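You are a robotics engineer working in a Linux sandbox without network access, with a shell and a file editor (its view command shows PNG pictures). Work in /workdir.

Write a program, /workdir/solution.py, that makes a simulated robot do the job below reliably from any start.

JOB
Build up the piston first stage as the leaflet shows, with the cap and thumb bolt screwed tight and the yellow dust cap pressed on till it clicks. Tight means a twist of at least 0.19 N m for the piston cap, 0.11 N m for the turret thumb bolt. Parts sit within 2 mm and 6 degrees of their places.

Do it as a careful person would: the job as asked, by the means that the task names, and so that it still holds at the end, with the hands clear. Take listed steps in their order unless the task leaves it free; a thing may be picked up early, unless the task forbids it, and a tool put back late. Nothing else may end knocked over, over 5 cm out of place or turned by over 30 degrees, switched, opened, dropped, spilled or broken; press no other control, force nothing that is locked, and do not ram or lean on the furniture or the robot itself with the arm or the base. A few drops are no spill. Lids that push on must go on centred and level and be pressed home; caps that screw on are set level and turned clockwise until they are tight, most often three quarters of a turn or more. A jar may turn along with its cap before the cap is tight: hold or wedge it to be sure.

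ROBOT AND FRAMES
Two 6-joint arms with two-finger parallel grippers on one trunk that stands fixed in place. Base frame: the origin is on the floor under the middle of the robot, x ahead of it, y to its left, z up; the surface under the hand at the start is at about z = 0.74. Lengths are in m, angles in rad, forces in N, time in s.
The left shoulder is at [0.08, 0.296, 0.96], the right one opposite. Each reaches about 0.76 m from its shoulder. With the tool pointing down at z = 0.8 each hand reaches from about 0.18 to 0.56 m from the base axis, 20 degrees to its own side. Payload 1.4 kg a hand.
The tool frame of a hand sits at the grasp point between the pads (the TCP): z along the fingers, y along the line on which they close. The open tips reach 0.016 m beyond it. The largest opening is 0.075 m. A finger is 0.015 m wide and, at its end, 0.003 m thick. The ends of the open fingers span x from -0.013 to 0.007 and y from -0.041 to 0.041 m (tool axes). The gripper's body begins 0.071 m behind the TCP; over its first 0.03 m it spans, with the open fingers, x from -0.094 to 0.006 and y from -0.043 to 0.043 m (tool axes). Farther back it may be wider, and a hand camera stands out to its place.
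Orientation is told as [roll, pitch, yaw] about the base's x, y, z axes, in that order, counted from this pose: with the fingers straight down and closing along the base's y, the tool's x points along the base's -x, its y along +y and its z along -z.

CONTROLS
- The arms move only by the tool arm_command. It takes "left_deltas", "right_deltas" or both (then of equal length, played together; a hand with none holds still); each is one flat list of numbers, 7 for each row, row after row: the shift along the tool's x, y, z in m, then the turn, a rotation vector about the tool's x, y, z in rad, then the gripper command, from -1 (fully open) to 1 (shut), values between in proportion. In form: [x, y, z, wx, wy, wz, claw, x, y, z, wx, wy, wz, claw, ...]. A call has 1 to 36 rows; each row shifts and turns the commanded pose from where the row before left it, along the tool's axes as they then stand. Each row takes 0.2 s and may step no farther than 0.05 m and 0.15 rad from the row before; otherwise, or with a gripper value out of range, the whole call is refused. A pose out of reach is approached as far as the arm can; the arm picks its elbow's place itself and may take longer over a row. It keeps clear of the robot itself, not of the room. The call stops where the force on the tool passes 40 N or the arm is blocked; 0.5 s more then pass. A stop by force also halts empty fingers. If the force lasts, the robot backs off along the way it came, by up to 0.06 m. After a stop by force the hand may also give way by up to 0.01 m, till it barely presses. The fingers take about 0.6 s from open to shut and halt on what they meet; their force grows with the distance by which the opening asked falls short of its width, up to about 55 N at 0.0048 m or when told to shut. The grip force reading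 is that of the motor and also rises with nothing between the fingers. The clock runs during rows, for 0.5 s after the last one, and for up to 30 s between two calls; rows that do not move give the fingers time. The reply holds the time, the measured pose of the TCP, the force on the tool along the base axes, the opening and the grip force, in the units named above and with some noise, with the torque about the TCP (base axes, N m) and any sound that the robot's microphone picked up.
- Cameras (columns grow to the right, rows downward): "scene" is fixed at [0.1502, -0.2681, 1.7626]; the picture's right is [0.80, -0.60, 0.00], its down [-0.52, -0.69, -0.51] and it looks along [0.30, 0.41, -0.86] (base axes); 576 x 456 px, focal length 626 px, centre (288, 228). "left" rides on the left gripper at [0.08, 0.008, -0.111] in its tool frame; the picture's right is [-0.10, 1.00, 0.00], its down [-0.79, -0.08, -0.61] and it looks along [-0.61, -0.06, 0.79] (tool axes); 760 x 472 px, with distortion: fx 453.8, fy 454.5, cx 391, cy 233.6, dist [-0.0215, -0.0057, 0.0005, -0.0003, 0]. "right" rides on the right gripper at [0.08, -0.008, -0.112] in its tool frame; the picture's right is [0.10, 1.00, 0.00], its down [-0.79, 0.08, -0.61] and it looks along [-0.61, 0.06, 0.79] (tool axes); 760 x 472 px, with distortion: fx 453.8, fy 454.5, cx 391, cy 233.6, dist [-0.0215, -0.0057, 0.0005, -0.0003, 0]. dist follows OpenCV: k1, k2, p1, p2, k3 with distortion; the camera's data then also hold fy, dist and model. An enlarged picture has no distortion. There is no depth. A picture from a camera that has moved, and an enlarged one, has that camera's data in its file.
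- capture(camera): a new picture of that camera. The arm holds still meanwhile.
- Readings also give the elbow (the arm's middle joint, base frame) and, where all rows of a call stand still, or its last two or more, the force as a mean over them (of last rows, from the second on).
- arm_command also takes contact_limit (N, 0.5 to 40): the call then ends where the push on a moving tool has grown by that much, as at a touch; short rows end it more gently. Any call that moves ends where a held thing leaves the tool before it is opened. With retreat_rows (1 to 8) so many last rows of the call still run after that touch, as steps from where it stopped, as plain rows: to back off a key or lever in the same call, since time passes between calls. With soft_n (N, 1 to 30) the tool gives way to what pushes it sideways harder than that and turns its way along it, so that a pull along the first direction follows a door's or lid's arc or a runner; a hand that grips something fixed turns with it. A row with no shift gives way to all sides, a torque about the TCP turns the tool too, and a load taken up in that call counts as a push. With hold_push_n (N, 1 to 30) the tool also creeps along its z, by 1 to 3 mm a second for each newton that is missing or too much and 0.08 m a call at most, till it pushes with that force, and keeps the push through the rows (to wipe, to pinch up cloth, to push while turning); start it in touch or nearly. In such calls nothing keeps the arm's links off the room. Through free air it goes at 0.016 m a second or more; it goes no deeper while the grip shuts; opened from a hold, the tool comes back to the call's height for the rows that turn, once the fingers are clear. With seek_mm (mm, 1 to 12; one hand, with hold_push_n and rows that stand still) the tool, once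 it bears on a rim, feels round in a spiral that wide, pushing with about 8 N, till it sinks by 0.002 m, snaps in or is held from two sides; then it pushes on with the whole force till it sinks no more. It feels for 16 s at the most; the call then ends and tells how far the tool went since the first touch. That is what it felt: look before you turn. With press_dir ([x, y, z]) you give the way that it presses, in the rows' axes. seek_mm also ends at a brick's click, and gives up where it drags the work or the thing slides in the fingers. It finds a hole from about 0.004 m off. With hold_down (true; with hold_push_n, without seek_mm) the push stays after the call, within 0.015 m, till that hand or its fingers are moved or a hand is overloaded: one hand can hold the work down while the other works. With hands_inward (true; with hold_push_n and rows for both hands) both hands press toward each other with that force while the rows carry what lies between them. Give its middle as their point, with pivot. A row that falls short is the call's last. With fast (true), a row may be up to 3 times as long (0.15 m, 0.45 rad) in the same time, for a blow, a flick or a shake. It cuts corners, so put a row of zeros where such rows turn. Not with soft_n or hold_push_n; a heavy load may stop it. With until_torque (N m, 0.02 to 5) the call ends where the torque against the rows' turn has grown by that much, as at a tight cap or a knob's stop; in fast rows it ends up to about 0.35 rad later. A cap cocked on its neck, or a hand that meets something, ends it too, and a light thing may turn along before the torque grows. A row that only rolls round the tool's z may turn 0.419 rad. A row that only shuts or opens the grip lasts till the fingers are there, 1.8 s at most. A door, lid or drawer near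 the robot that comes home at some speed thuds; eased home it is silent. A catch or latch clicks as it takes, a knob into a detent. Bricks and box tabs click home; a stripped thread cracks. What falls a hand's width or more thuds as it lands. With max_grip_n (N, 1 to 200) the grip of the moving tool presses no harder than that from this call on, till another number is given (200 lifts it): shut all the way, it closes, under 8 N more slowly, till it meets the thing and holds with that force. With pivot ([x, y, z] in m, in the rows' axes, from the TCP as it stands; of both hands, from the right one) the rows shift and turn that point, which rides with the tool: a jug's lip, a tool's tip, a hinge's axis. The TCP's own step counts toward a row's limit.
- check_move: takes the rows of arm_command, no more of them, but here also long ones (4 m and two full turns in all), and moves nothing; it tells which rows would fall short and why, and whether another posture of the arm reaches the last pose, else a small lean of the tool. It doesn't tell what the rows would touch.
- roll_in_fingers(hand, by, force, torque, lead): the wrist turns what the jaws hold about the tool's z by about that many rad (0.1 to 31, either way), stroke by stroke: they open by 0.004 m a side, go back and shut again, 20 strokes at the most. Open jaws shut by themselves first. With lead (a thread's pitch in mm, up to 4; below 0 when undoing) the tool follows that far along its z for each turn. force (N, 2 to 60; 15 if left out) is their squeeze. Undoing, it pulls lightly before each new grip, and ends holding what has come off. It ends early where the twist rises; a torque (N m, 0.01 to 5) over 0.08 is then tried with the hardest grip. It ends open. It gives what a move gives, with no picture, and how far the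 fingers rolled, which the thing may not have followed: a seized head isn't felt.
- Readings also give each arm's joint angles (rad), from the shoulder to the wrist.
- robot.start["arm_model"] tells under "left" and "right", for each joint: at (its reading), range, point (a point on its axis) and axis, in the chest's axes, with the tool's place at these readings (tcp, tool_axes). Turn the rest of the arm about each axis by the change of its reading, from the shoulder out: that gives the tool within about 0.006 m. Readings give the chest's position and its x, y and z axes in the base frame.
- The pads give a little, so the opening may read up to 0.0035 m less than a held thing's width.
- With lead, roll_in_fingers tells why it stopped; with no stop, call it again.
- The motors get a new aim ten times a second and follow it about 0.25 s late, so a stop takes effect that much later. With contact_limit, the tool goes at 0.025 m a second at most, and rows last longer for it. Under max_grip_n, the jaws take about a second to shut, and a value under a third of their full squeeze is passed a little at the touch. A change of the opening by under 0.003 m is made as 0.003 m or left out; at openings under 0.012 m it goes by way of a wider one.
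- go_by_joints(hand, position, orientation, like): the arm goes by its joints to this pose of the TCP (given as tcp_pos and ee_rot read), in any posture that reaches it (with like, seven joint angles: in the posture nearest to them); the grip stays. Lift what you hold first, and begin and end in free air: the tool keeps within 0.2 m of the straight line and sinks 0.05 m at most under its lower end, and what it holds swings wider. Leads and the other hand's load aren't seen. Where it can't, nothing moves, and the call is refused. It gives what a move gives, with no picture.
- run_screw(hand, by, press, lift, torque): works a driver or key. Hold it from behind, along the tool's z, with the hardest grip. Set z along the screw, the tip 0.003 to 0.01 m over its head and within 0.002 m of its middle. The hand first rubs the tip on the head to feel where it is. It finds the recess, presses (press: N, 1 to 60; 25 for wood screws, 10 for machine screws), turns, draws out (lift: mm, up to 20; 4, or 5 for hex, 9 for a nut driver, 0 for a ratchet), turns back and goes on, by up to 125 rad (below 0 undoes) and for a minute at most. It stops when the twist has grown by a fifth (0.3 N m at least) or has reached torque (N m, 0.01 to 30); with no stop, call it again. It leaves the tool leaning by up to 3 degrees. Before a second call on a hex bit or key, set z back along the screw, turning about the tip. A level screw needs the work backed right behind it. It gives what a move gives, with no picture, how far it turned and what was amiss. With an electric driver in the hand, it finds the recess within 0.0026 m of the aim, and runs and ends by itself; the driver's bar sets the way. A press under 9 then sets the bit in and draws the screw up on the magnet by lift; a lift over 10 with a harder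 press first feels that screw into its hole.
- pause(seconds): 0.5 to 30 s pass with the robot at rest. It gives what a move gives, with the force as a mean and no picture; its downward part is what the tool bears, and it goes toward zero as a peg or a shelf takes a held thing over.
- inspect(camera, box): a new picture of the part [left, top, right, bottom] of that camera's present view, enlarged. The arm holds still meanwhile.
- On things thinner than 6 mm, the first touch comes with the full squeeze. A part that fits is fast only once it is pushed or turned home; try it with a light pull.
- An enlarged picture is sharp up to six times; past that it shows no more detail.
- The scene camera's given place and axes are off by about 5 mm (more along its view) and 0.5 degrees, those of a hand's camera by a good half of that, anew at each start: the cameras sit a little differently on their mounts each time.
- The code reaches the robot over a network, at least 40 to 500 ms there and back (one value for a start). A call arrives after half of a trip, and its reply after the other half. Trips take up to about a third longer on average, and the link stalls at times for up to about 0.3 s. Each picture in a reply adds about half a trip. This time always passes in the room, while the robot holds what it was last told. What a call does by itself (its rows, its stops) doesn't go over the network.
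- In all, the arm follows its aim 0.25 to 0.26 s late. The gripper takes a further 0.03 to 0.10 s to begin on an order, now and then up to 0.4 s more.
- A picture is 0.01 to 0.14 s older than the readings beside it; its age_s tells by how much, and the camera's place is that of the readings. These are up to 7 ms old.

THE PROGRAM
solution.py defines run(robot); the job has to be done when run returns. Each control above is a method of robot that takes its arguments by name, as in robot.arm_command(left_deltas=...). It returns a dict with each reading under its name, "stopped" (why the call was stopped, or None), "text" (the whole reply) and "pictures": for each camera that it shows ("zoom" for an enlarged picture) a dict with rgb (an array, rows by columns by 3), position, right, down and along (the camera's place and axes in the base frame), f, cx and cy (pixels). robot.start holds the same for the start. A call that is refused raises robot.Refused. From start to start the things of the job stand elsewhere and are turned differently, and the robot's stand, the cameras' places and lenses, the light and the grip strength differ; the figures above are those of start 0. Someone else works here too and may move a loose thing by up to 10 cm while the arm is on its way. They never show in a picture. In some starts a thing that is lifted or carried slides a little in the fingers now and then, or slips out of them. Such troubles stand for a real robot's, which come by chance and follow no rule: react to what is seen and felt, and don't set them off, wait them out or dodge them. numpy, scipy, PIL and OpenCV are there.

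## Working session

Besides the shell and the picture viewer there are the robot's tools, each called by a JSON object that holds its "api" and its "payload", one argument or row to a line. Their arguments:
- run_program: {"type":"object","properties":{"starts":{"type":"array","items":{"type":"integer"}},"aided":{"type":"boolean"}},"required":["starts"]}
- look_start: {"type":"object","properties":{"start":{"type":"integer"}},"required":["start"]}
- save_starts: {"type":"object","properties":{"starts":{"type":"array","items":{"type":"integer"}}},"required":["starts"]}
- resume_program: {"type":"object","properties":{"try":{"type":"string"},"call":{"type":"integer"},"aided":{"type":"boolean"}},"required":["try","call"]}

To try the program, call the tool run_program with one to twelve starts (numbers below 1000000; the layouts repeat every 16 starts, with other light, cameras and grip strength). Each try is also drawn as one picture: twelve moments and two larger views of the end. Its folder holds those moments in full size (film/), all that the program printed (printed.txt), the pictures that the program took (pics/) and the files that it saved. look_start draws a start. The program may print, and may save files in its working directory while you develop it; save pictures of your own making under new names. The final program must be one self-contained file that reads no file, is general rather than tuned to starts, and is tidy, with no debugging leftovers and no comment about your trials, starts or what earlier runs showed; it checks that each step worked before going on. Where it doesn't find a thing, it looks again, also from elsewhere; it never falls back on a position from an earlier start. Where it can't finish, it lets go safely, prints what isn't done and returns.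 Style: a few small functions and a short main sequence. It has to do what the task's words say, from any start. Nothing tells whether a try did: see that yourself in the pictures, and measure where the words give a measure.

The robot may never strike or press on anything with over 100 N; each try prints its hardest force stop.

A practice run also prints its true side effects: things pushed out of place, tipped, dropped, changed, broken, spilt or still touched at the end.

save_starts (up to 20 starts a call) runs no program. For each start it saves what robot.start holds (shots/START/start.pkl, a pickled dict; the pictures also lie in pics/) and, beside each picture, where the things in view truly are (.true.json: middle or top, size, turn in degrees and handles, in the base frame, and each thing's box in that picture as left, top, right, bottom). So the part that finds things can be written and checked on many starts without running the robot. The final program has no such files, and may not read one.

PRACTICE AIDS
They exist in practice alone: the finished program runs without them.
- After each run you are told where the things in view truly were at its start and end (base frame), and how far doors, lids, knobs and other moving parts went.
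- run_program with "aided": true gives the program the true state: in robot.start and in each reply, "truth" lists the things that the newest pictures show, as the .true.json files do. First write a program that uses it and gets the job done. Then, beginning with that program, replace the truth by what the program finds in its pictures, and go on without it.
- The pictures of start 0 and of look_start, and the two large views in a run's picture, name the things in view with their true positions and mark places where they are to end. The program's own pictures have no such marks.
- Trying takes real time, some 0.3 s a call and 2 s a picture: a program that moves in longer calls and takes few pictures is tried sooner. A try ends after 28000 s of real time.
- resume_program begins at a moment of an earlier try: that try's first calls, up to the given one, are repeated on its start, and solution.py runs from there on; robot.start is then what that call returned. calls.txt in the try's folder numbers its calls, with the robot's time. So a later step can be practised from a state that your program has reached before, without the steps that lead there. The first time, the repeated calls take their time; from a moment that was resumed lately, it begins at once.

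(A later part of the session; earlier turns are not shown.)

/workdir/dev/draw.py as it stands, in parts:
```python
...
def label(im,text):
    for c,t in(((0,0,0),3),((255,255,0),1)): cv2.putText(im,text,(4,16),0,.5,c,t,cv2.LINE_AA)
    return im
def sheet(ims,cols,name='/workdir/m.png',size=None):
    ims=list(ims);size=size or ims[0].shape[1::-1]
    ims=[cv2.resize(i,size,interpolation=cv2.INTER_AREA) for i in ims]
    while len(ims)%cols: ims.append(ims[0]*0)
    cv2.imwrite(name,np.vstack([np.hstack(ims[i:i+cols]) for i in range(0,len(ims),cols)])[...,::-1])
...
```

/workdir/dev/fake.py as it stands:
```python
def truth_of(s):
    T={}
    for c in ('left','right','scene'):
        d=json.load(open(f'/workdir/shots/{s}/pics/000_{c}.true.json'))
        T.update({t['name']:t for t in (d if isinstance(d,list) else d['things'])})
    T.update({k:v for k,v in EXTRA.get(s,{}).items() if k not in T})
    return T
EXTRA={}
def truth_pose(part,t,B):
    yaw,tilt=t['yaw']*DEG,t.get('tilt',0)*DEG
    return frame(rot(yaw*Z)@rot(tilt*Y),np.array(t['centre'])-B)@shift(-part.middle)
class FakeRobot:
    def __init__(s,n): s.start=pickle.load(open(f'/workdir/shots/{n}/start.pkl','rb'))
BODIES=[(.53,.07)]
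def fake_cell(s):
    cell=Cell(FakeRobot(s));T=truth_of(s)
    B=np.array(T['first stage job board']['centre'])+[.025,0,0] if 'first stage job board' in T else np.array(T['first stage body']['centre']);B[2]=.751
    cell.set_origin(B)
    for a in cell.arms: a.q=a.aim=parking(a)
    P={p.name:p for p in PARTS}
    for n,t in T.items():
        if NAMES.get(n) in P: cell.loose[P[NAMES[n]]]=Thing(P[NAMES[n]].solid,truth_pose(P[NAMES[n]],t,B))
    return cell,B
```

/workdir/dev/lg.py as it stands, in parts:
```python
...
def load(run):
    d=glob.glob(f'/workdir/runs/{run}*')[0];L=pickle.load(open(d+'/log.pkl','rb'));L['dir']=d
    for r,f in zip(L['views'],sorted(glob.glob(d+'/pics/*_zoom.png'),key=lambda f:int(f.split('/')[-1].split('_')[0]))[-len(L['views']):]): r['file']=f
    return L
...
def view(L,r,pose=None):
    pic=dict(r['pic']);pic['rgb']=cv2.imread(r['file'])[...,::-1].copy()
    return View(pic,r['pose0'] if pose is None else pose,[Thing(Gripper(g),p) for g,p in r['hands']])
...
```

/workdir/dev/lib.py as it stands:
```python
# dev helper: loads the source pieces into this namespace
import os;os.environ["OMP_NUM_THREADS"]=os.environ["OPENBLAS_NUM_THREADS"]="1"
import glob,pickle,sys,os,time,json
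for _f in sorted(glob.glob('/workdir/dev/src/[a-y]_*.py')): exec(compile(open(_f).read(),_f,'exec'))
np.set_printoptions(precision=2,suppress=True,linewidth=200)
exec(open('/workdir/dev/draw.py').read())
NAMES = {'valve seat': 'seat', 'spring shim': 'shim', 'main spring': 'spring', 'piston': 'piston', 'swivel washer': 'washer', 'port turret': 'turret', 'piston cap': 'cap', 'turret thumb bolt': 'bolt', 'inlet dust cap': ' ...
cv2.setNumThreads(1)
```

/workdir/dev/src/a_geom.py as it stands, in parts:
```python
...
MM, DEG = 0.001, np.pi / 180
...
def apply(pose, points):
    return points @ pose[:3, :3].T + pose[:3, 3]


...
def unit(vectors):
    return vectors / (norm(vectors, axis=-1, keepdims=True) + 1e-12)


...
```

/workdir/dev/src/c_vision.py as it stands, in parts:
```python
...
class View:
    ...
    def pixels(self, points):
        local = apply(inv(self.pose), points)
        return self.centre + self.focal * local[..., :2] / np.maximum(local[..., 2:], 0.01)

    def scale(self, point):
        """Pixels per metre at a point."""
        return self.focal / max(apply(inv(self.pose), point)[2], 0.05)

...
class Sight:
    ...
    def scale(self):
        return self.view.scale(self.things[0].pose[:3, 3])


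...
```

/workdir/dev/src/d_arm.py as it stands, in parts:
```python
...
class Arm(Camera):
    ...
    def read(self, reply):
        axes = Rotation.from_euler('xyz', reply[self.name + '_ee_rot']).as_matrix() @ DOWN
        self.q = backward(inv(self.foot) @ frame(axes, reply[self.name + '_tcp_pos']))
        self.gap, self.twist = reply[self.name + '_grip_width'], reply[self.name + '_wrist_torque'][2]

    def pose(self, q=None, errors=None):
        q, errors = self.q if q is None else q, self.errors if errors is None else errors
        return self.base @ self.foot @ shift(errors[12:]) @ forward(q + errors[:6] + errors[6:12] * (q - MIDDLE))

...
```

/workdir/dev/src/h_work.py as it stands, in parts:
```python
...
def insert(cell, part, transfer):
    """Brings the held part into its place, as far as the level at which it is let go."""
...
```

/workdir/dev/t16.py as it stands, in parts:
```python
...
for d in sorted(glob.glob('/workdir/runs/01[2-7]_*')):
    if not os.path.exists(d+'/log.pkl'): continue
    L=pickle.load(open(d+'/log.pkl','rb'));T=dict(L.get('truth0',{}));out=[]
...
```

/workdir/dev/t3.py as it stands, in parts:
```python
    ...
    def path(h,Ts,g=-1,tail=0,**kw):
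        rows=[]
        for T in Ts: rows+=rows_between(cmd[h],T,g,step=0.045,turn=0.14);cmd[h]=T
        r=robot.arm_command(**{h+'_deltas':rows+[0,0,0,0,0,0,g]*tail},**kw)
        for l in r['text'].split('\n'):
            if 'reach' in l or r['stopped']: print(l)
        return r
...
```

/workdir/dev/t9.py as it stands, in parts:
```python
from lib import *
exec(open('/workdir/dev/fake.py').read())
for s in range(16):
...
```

```bash
cd /workdir; cat dev/v1.py; for s in 36 39 40 45; do grep -m2 "seen" runs/017_start$s/log.txt | cut -c1-12 | tr '\n' ' '; done; cat > dev/t17.py <<'E'
import sys;sys.path.insert(0,'/workdir/dev')
from lg import *
ims=[]
for run,ns in (('017_start36',(71,72)),('017_start39',(87,88)),('017_start40',(128,129)),('017_start45',None)):
    L=load(run)
    if ns is None: ns=[int(l[1:].split()[0]) for l in L['notes'] if 'seen' in l][:2]
    for r in L['views']:
        if r['n'] in ns:
            v=view(L,r,r['fits'][1]['cam']);c=v.pixels(np.array([0,0,.08]));h=int(.022*v.scale(np.array([0,0,.08])))
            im=cv2.getRectSubPix(v.rgb,(2*h,2*h),tuple(map(float,c)));ims.append(label(cv2.resize(im,(300,300),interpolation=cv2.INTER_CUBIC),'%s %.0f'%(run[-2:],np.arccos(unit(v.pose[:3,3]-[0,0,.08])[2])/DEG)))
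sheet(ims,4,size=(300,300))
E
python3 dev/t17.py
```

```text
from lg import *
ims=[]
for a in sys.argv[2:]:
    run,ns=a.split(':');L=load(run)
    for n in ns.split(','):
        ims+=[shown(L,r) for r in L['views'] if r['n']==int(n)]
cols=int(sys.argv[1]);sheet(ims,cols,size=(1824//cols,1134//cols))
[71 107s] se [72 107s] se [87 126s] se [88 126s] se [128 182s] s [129 182s] s [68 93s] see [69 93s] see 
```

View /workdir/m.png

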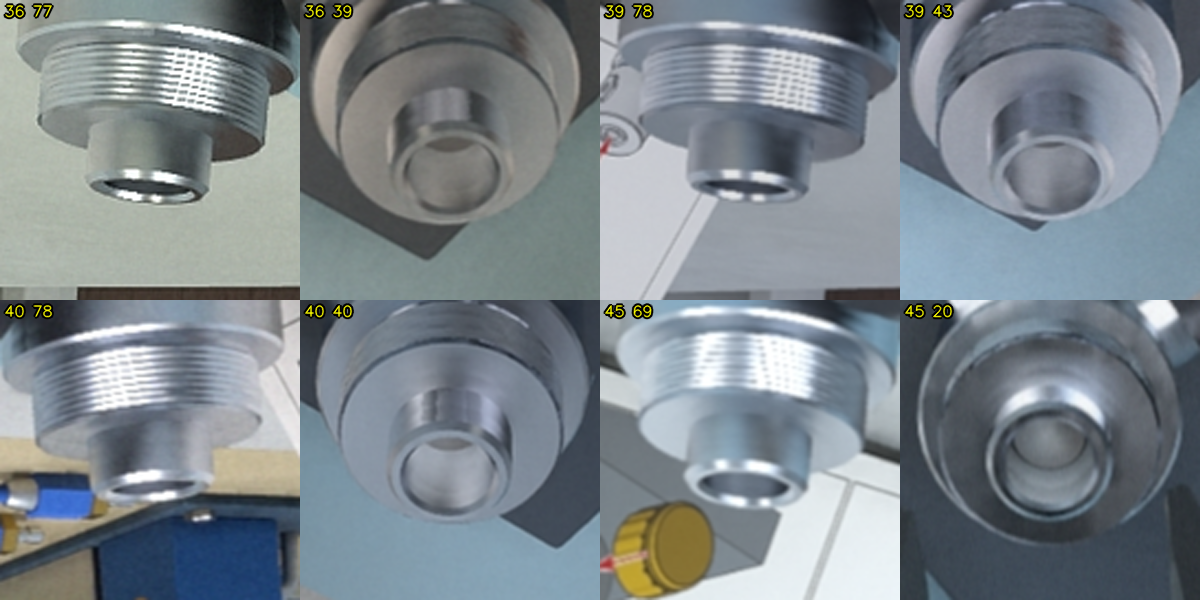

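```bash
cd /workdir; cat > dev/t18.py <<'E'
import sys;sys.path.insert(0,'/workdir/dev')
from lib import *
import re,collections
C=collections.Counter()
for d in sorted(glob.glob('/workdir/runs/01[2-9]_*')):
    if not os.path.exists(d+'/log.pkl'): continue
    for c in pickle.load(open(d+'/log.pkl','rb'))['calls']:
        if c['reply'].get('stopped'): C[re.sub(r'[-\d.]+','#',c['reply']['stopped'])]+=1
for k,v in C.items(): print(v,k)
exec(open('/workdir/dev/fake.py').read())
for s in range(16):
    try:
        cell,B=fake_cell(s);p=cell.loose[CAP].pose;print(s,np.round(apply(p,CAP.middle)*1000),p[:3,2],B[:2])
    except Exception as e: print(s,'?',repr(e))
E
python3 dev/t18.py; grep -h "until_torque" dev/e*.py | cut -c1-220
```

```text
2 stopped in row # (right hand): the arm was blocked; the commanded pose is now the measured one
2 stopped in row # (left hand): the torque grew by the amount asked; the commanded pose is now the measured one
2 stopped in row # (right hand): the held thing left the tool; the commanded pose is now the measured one
12 stopped in row # (left hand): the held thing left the tool; the commanded pose is now the measured one
0 [-80. 271.  21.] [0.99 0.16 0.  ] [0.53 0.07]
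1 [-163.  140.   21.] [-0.54  0.84  0.  ] [ 0.38 -0.08]
2 [-30. 228.  21.] [0.91 0.42 0.  ] [ 0.43 -0.03]
3 [92. 28. 21.] [-1.    0.03  0.  ] [0.53 0.02]
4 [-134.   50.   21.] [0.21 0.98 0.  ] [ 0.43 -0.03]
5 [-165.   95.   21.] [ 0.19  0.98 -0.02] [0.43 0.07]
6 [ 99. 197.  21.] [ 1.   -0.03  0.  ] [ 0.48 -0.03]
7 [-101.   78.   21.] [0.88 0.47 0.  ] [ 0.43 -0.08]
8 [-89. 324.  10.] [0.07 1.   0.  ] [ 0.43 -0.08]
9 ? KeyError('first stage body')
10 [-103.  276.   21.] [ 0.77 -0.64  0.  ] [ 0.38 -0.08]
11 [-154.  243.   21.] [-0.91  0.41  0.  ] [ 0.53 -0.03]
12 [ 46. 184.  21.] [0.72 0.69 0.  ] [ 0.38 -0.08]
13 [-145.  258.   21.] [ 0.64 -0.77  0.  ] [0.43 0.02]
14 [ 78. 114.  21.] [-0.8 -0.6  0. ] [ 0.38 -0.08]
15 [ 58. 140.  21.] [-0.52  0.86  0.  ] [ 0.48 -0.03]
        try: arm.follow(path[1:], **({'until_torque': torques[0]} if torques[0] else {}))
```

```bash
cd /workdir; python3 - <<'E'
import pickle,numpy as np
for s,rng in ((45,(330,380)),(39,(405,440)),(39,(722,745)),(43,(495,530))):
    L=pickle.load(open(f'/workdir/runs/017_start{s}/log.pkl','rb'));print('==',s)
    for c in L['calls']:
        if rng[0]<=c['n']<=rng[1] and c['name']=='arm_command':
            kw=c['kw'];r=c['reply'];h='left' if 'left_deltas' in kw else 'right';d=np.reshape(kw[h+'_deltas'],(-1,7))
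            if d[-1,6]<.9: continue
            print(c['n'],'rows',len(d),'turn %.2f'%np.linalg.norm(d[:,3:6],axis=1).sum(),kw.get('max_grip_n',''),'Tz',r[h+'_wrist_torque'][2],'ff',r[h+'_finger_force'],'gap',r[h+'_grip_width'],(r['stopped'] or '')[11:60].replace(' hand): the','').replace('; the commanded',''))
E
```

```text
== 45
332 rows 1 turn 0.00 10 Tz 0.04 ff 11.9 gap 0.0413 
333 rows 9 turn 0.98  Tz 0.1 ff 11.7 gap 0.0413 
334 rows 8 turn 0.98  Tz 0.11 ff 11.6 gap 0.0413 
335 rows 8 turn 0.95  Tz 0.14 ff 9.2 gap 0.0413 
340 rows 1 turn 0.00 10 Tz -0.12 ff 12.4 gap 0.0419 
341 rows 8 turn 0.98  Tz 0.04 ff 9.2 gap 0.0406 
342 rows 9 turn 0.98  Tz 0.04 ff 0.1 gap 0.0096 row 9 (left held thing left the tool; 
347 rows 1 turn 0.00 14 Tz 0.04 ff 16.7 gap 0.0419 
348 rows 8 turn 0.96  Tz 0.09 ff 12.7 gap 0.0337 
349 rows 8 turn 0.96  Tz -0.01 ff 0.1 gap 0.0083 row 5 (left held thing left the tool; 
354 rows 1 turn 0.00 20 Tz -0.01 ff 17.2 gap 0.0422 
355 rows 8 turn 0.96  Tz 0.0 ff 16.1 gap 0.0373 
356 rows 8 turn 0.96  Tz 0.01 ff 0.1 gap 0.0172 row 6 (left held thing left the tool; 
361 rows 1 turn 0.00 28 Tz -0.01 ff 23.8 gap 0.0422 
362 rows 8 turn 0.96  Tz -0.04 ff 27.5 gap 0.0366 
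363 rows 8 turn 0.97  Tz 0.02 ff 45.1 gap 0.0 row 6 (left held thing left the tool; 
368 rows 1 turn 0.00 40 Tz 0.01 ff 34.6 gap 0.0422 
369 rows 8 turn 0.96  Tz 0.01 ff 45.3 gap 0.0 row 8 (left held thing left the tool; 
375 rows 1 turn 0.00 200 Tz 0.01 ff 58.3 gap 0.0422 
376 rows 8 turn 0.96  Tz 0.69 ff 54.6 gap 0.0413 
377 rows 8 turn 0.97  Tz -0.03 ff 43.6 gap 0.0 row 4 (left held thing left the tool; 
== 39
405 rows 7 turn 0.88  Tz 0.01 ff 9.6 gap 0.0411 
410 rows 1 turn 0.00 12 Tz 0.04 ff 10.2 gap 0.0411 
411 rows 7 turn 0.87  Tz 0.07 ff 10.5 gap 0.0411 
412 rows 7 turn 0.88  Tz 0.27 ff 13.2 gap 0.0418 
413 rows 7 turn 0.88  Tz 0.09 ff 11.8 gap 0.0418 
418 rows 1 turn 0.00 12 Tz 0.03 ff 15.6 gap 0.0422 
419 rows 7 turn 0.87  Tz 0.25 ff 15.3 gap 0.0423 
420 rows 7 turn 0.88  Tz 0.2 ff 7.3 gap 0.0411 
421 rows 7 turn 0.87  Tz 0.14 ff 10.9 gap 0.0423 
426 rows 1 turn 0.00 16 Tz 0.06 ff 15.6 gap 0.0423 
427 rows 7 turn 0.88  Tz 0.21 ff 15.3 gap 0.0417 
428 rows 7 turn 0.88  Tz 0.09 ff 16.3 gap 0.0418 
429 rows 7 turn 0.87  Tz 0.17 ff 19.6 gap 0.0425 
== 39
724 rows 1 turn 0.00 12 Tz -0.02 ff 13.5 gap 0.0371 
725 rows 6 turn 0.74  Tz 0.08 ff 11.1 gap 0.0366 
726 rows 6 turn 0.74  Tz 0.05 ff 10.6 gap 0.0366 
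727 rows 5 turn 0.61  Tz 0.02 ff 10.6 gap 0.0366 
732 rows 1 turn 0.00 16 Tz -0.01 ff 13.6 gap 0.0252 
733 rows 7 turn 0.75  Tz 0.21 ff 12.9 gap 0.0248 
734 rows 6 turn 0.74  Tz 0.27 ff 13.5 gap 0.025 
735 rows 5 turn 0.61  Tz 0.24 ff 12.8 gap 0.0248 
== 43
495 rows 5 turn 0.62  Tz 0.07 ff 11.2 gap 0.0412 
500 rows 1 turn 0.00 12 Tz -0.05 ff 10.2 gap 0.0411 
501 rows 7 turn 0.76  Tz 0.11 ff 10.4 gap 0.0411 
502 rows 6 turn 0.74  Tz 0.02 ff 10.4 gap 0.0411 
503 rows 5 turn 0.62  Tz 0.06 ff 11.0 gap 0.0411 
508 rows 1 turn 0.00 12 Tz -0.06 ff 10.0 gap 0.0412 
509 rows 7 turn 0.75  Tz 0.08 ff 9.2 gap 0.0411 
510 rows 6 turn 0.74  Tz 0.12 ff 9.2 gap 0.0411 
511 rows 5 turn 0.62  Tz 0.08 ff 9.9 gap 0.0412 
516 rows 1 turn 0.00 12 Tz -0.08 ff 15.2 gap 0.0411 
517 rows 7 turn 0.75  Tz 0.22 ff 15.0 gap 0.0424 
518 rows 6 turn 0.74  Tz 0.24 ff 8.0 gap 0.0411 
519 rows 5 turn 0.62  Tz 0.18 ff 8.0 gap 0.0412 
524 rows 1 turn 0.00 16 Tz -0.05 ff 16.9 gap 0.0419 
525 rows 7 turn 0.76  Tz 0.21 ff 17.5 gap 0.0424 
526 rows 6 turn 0.74  Tz 0.28 ff 16.1 gap 0.0411 
527 rows 5 turn 0.62  Tz 0.18 ff 16.4 gap 0.0419 
```

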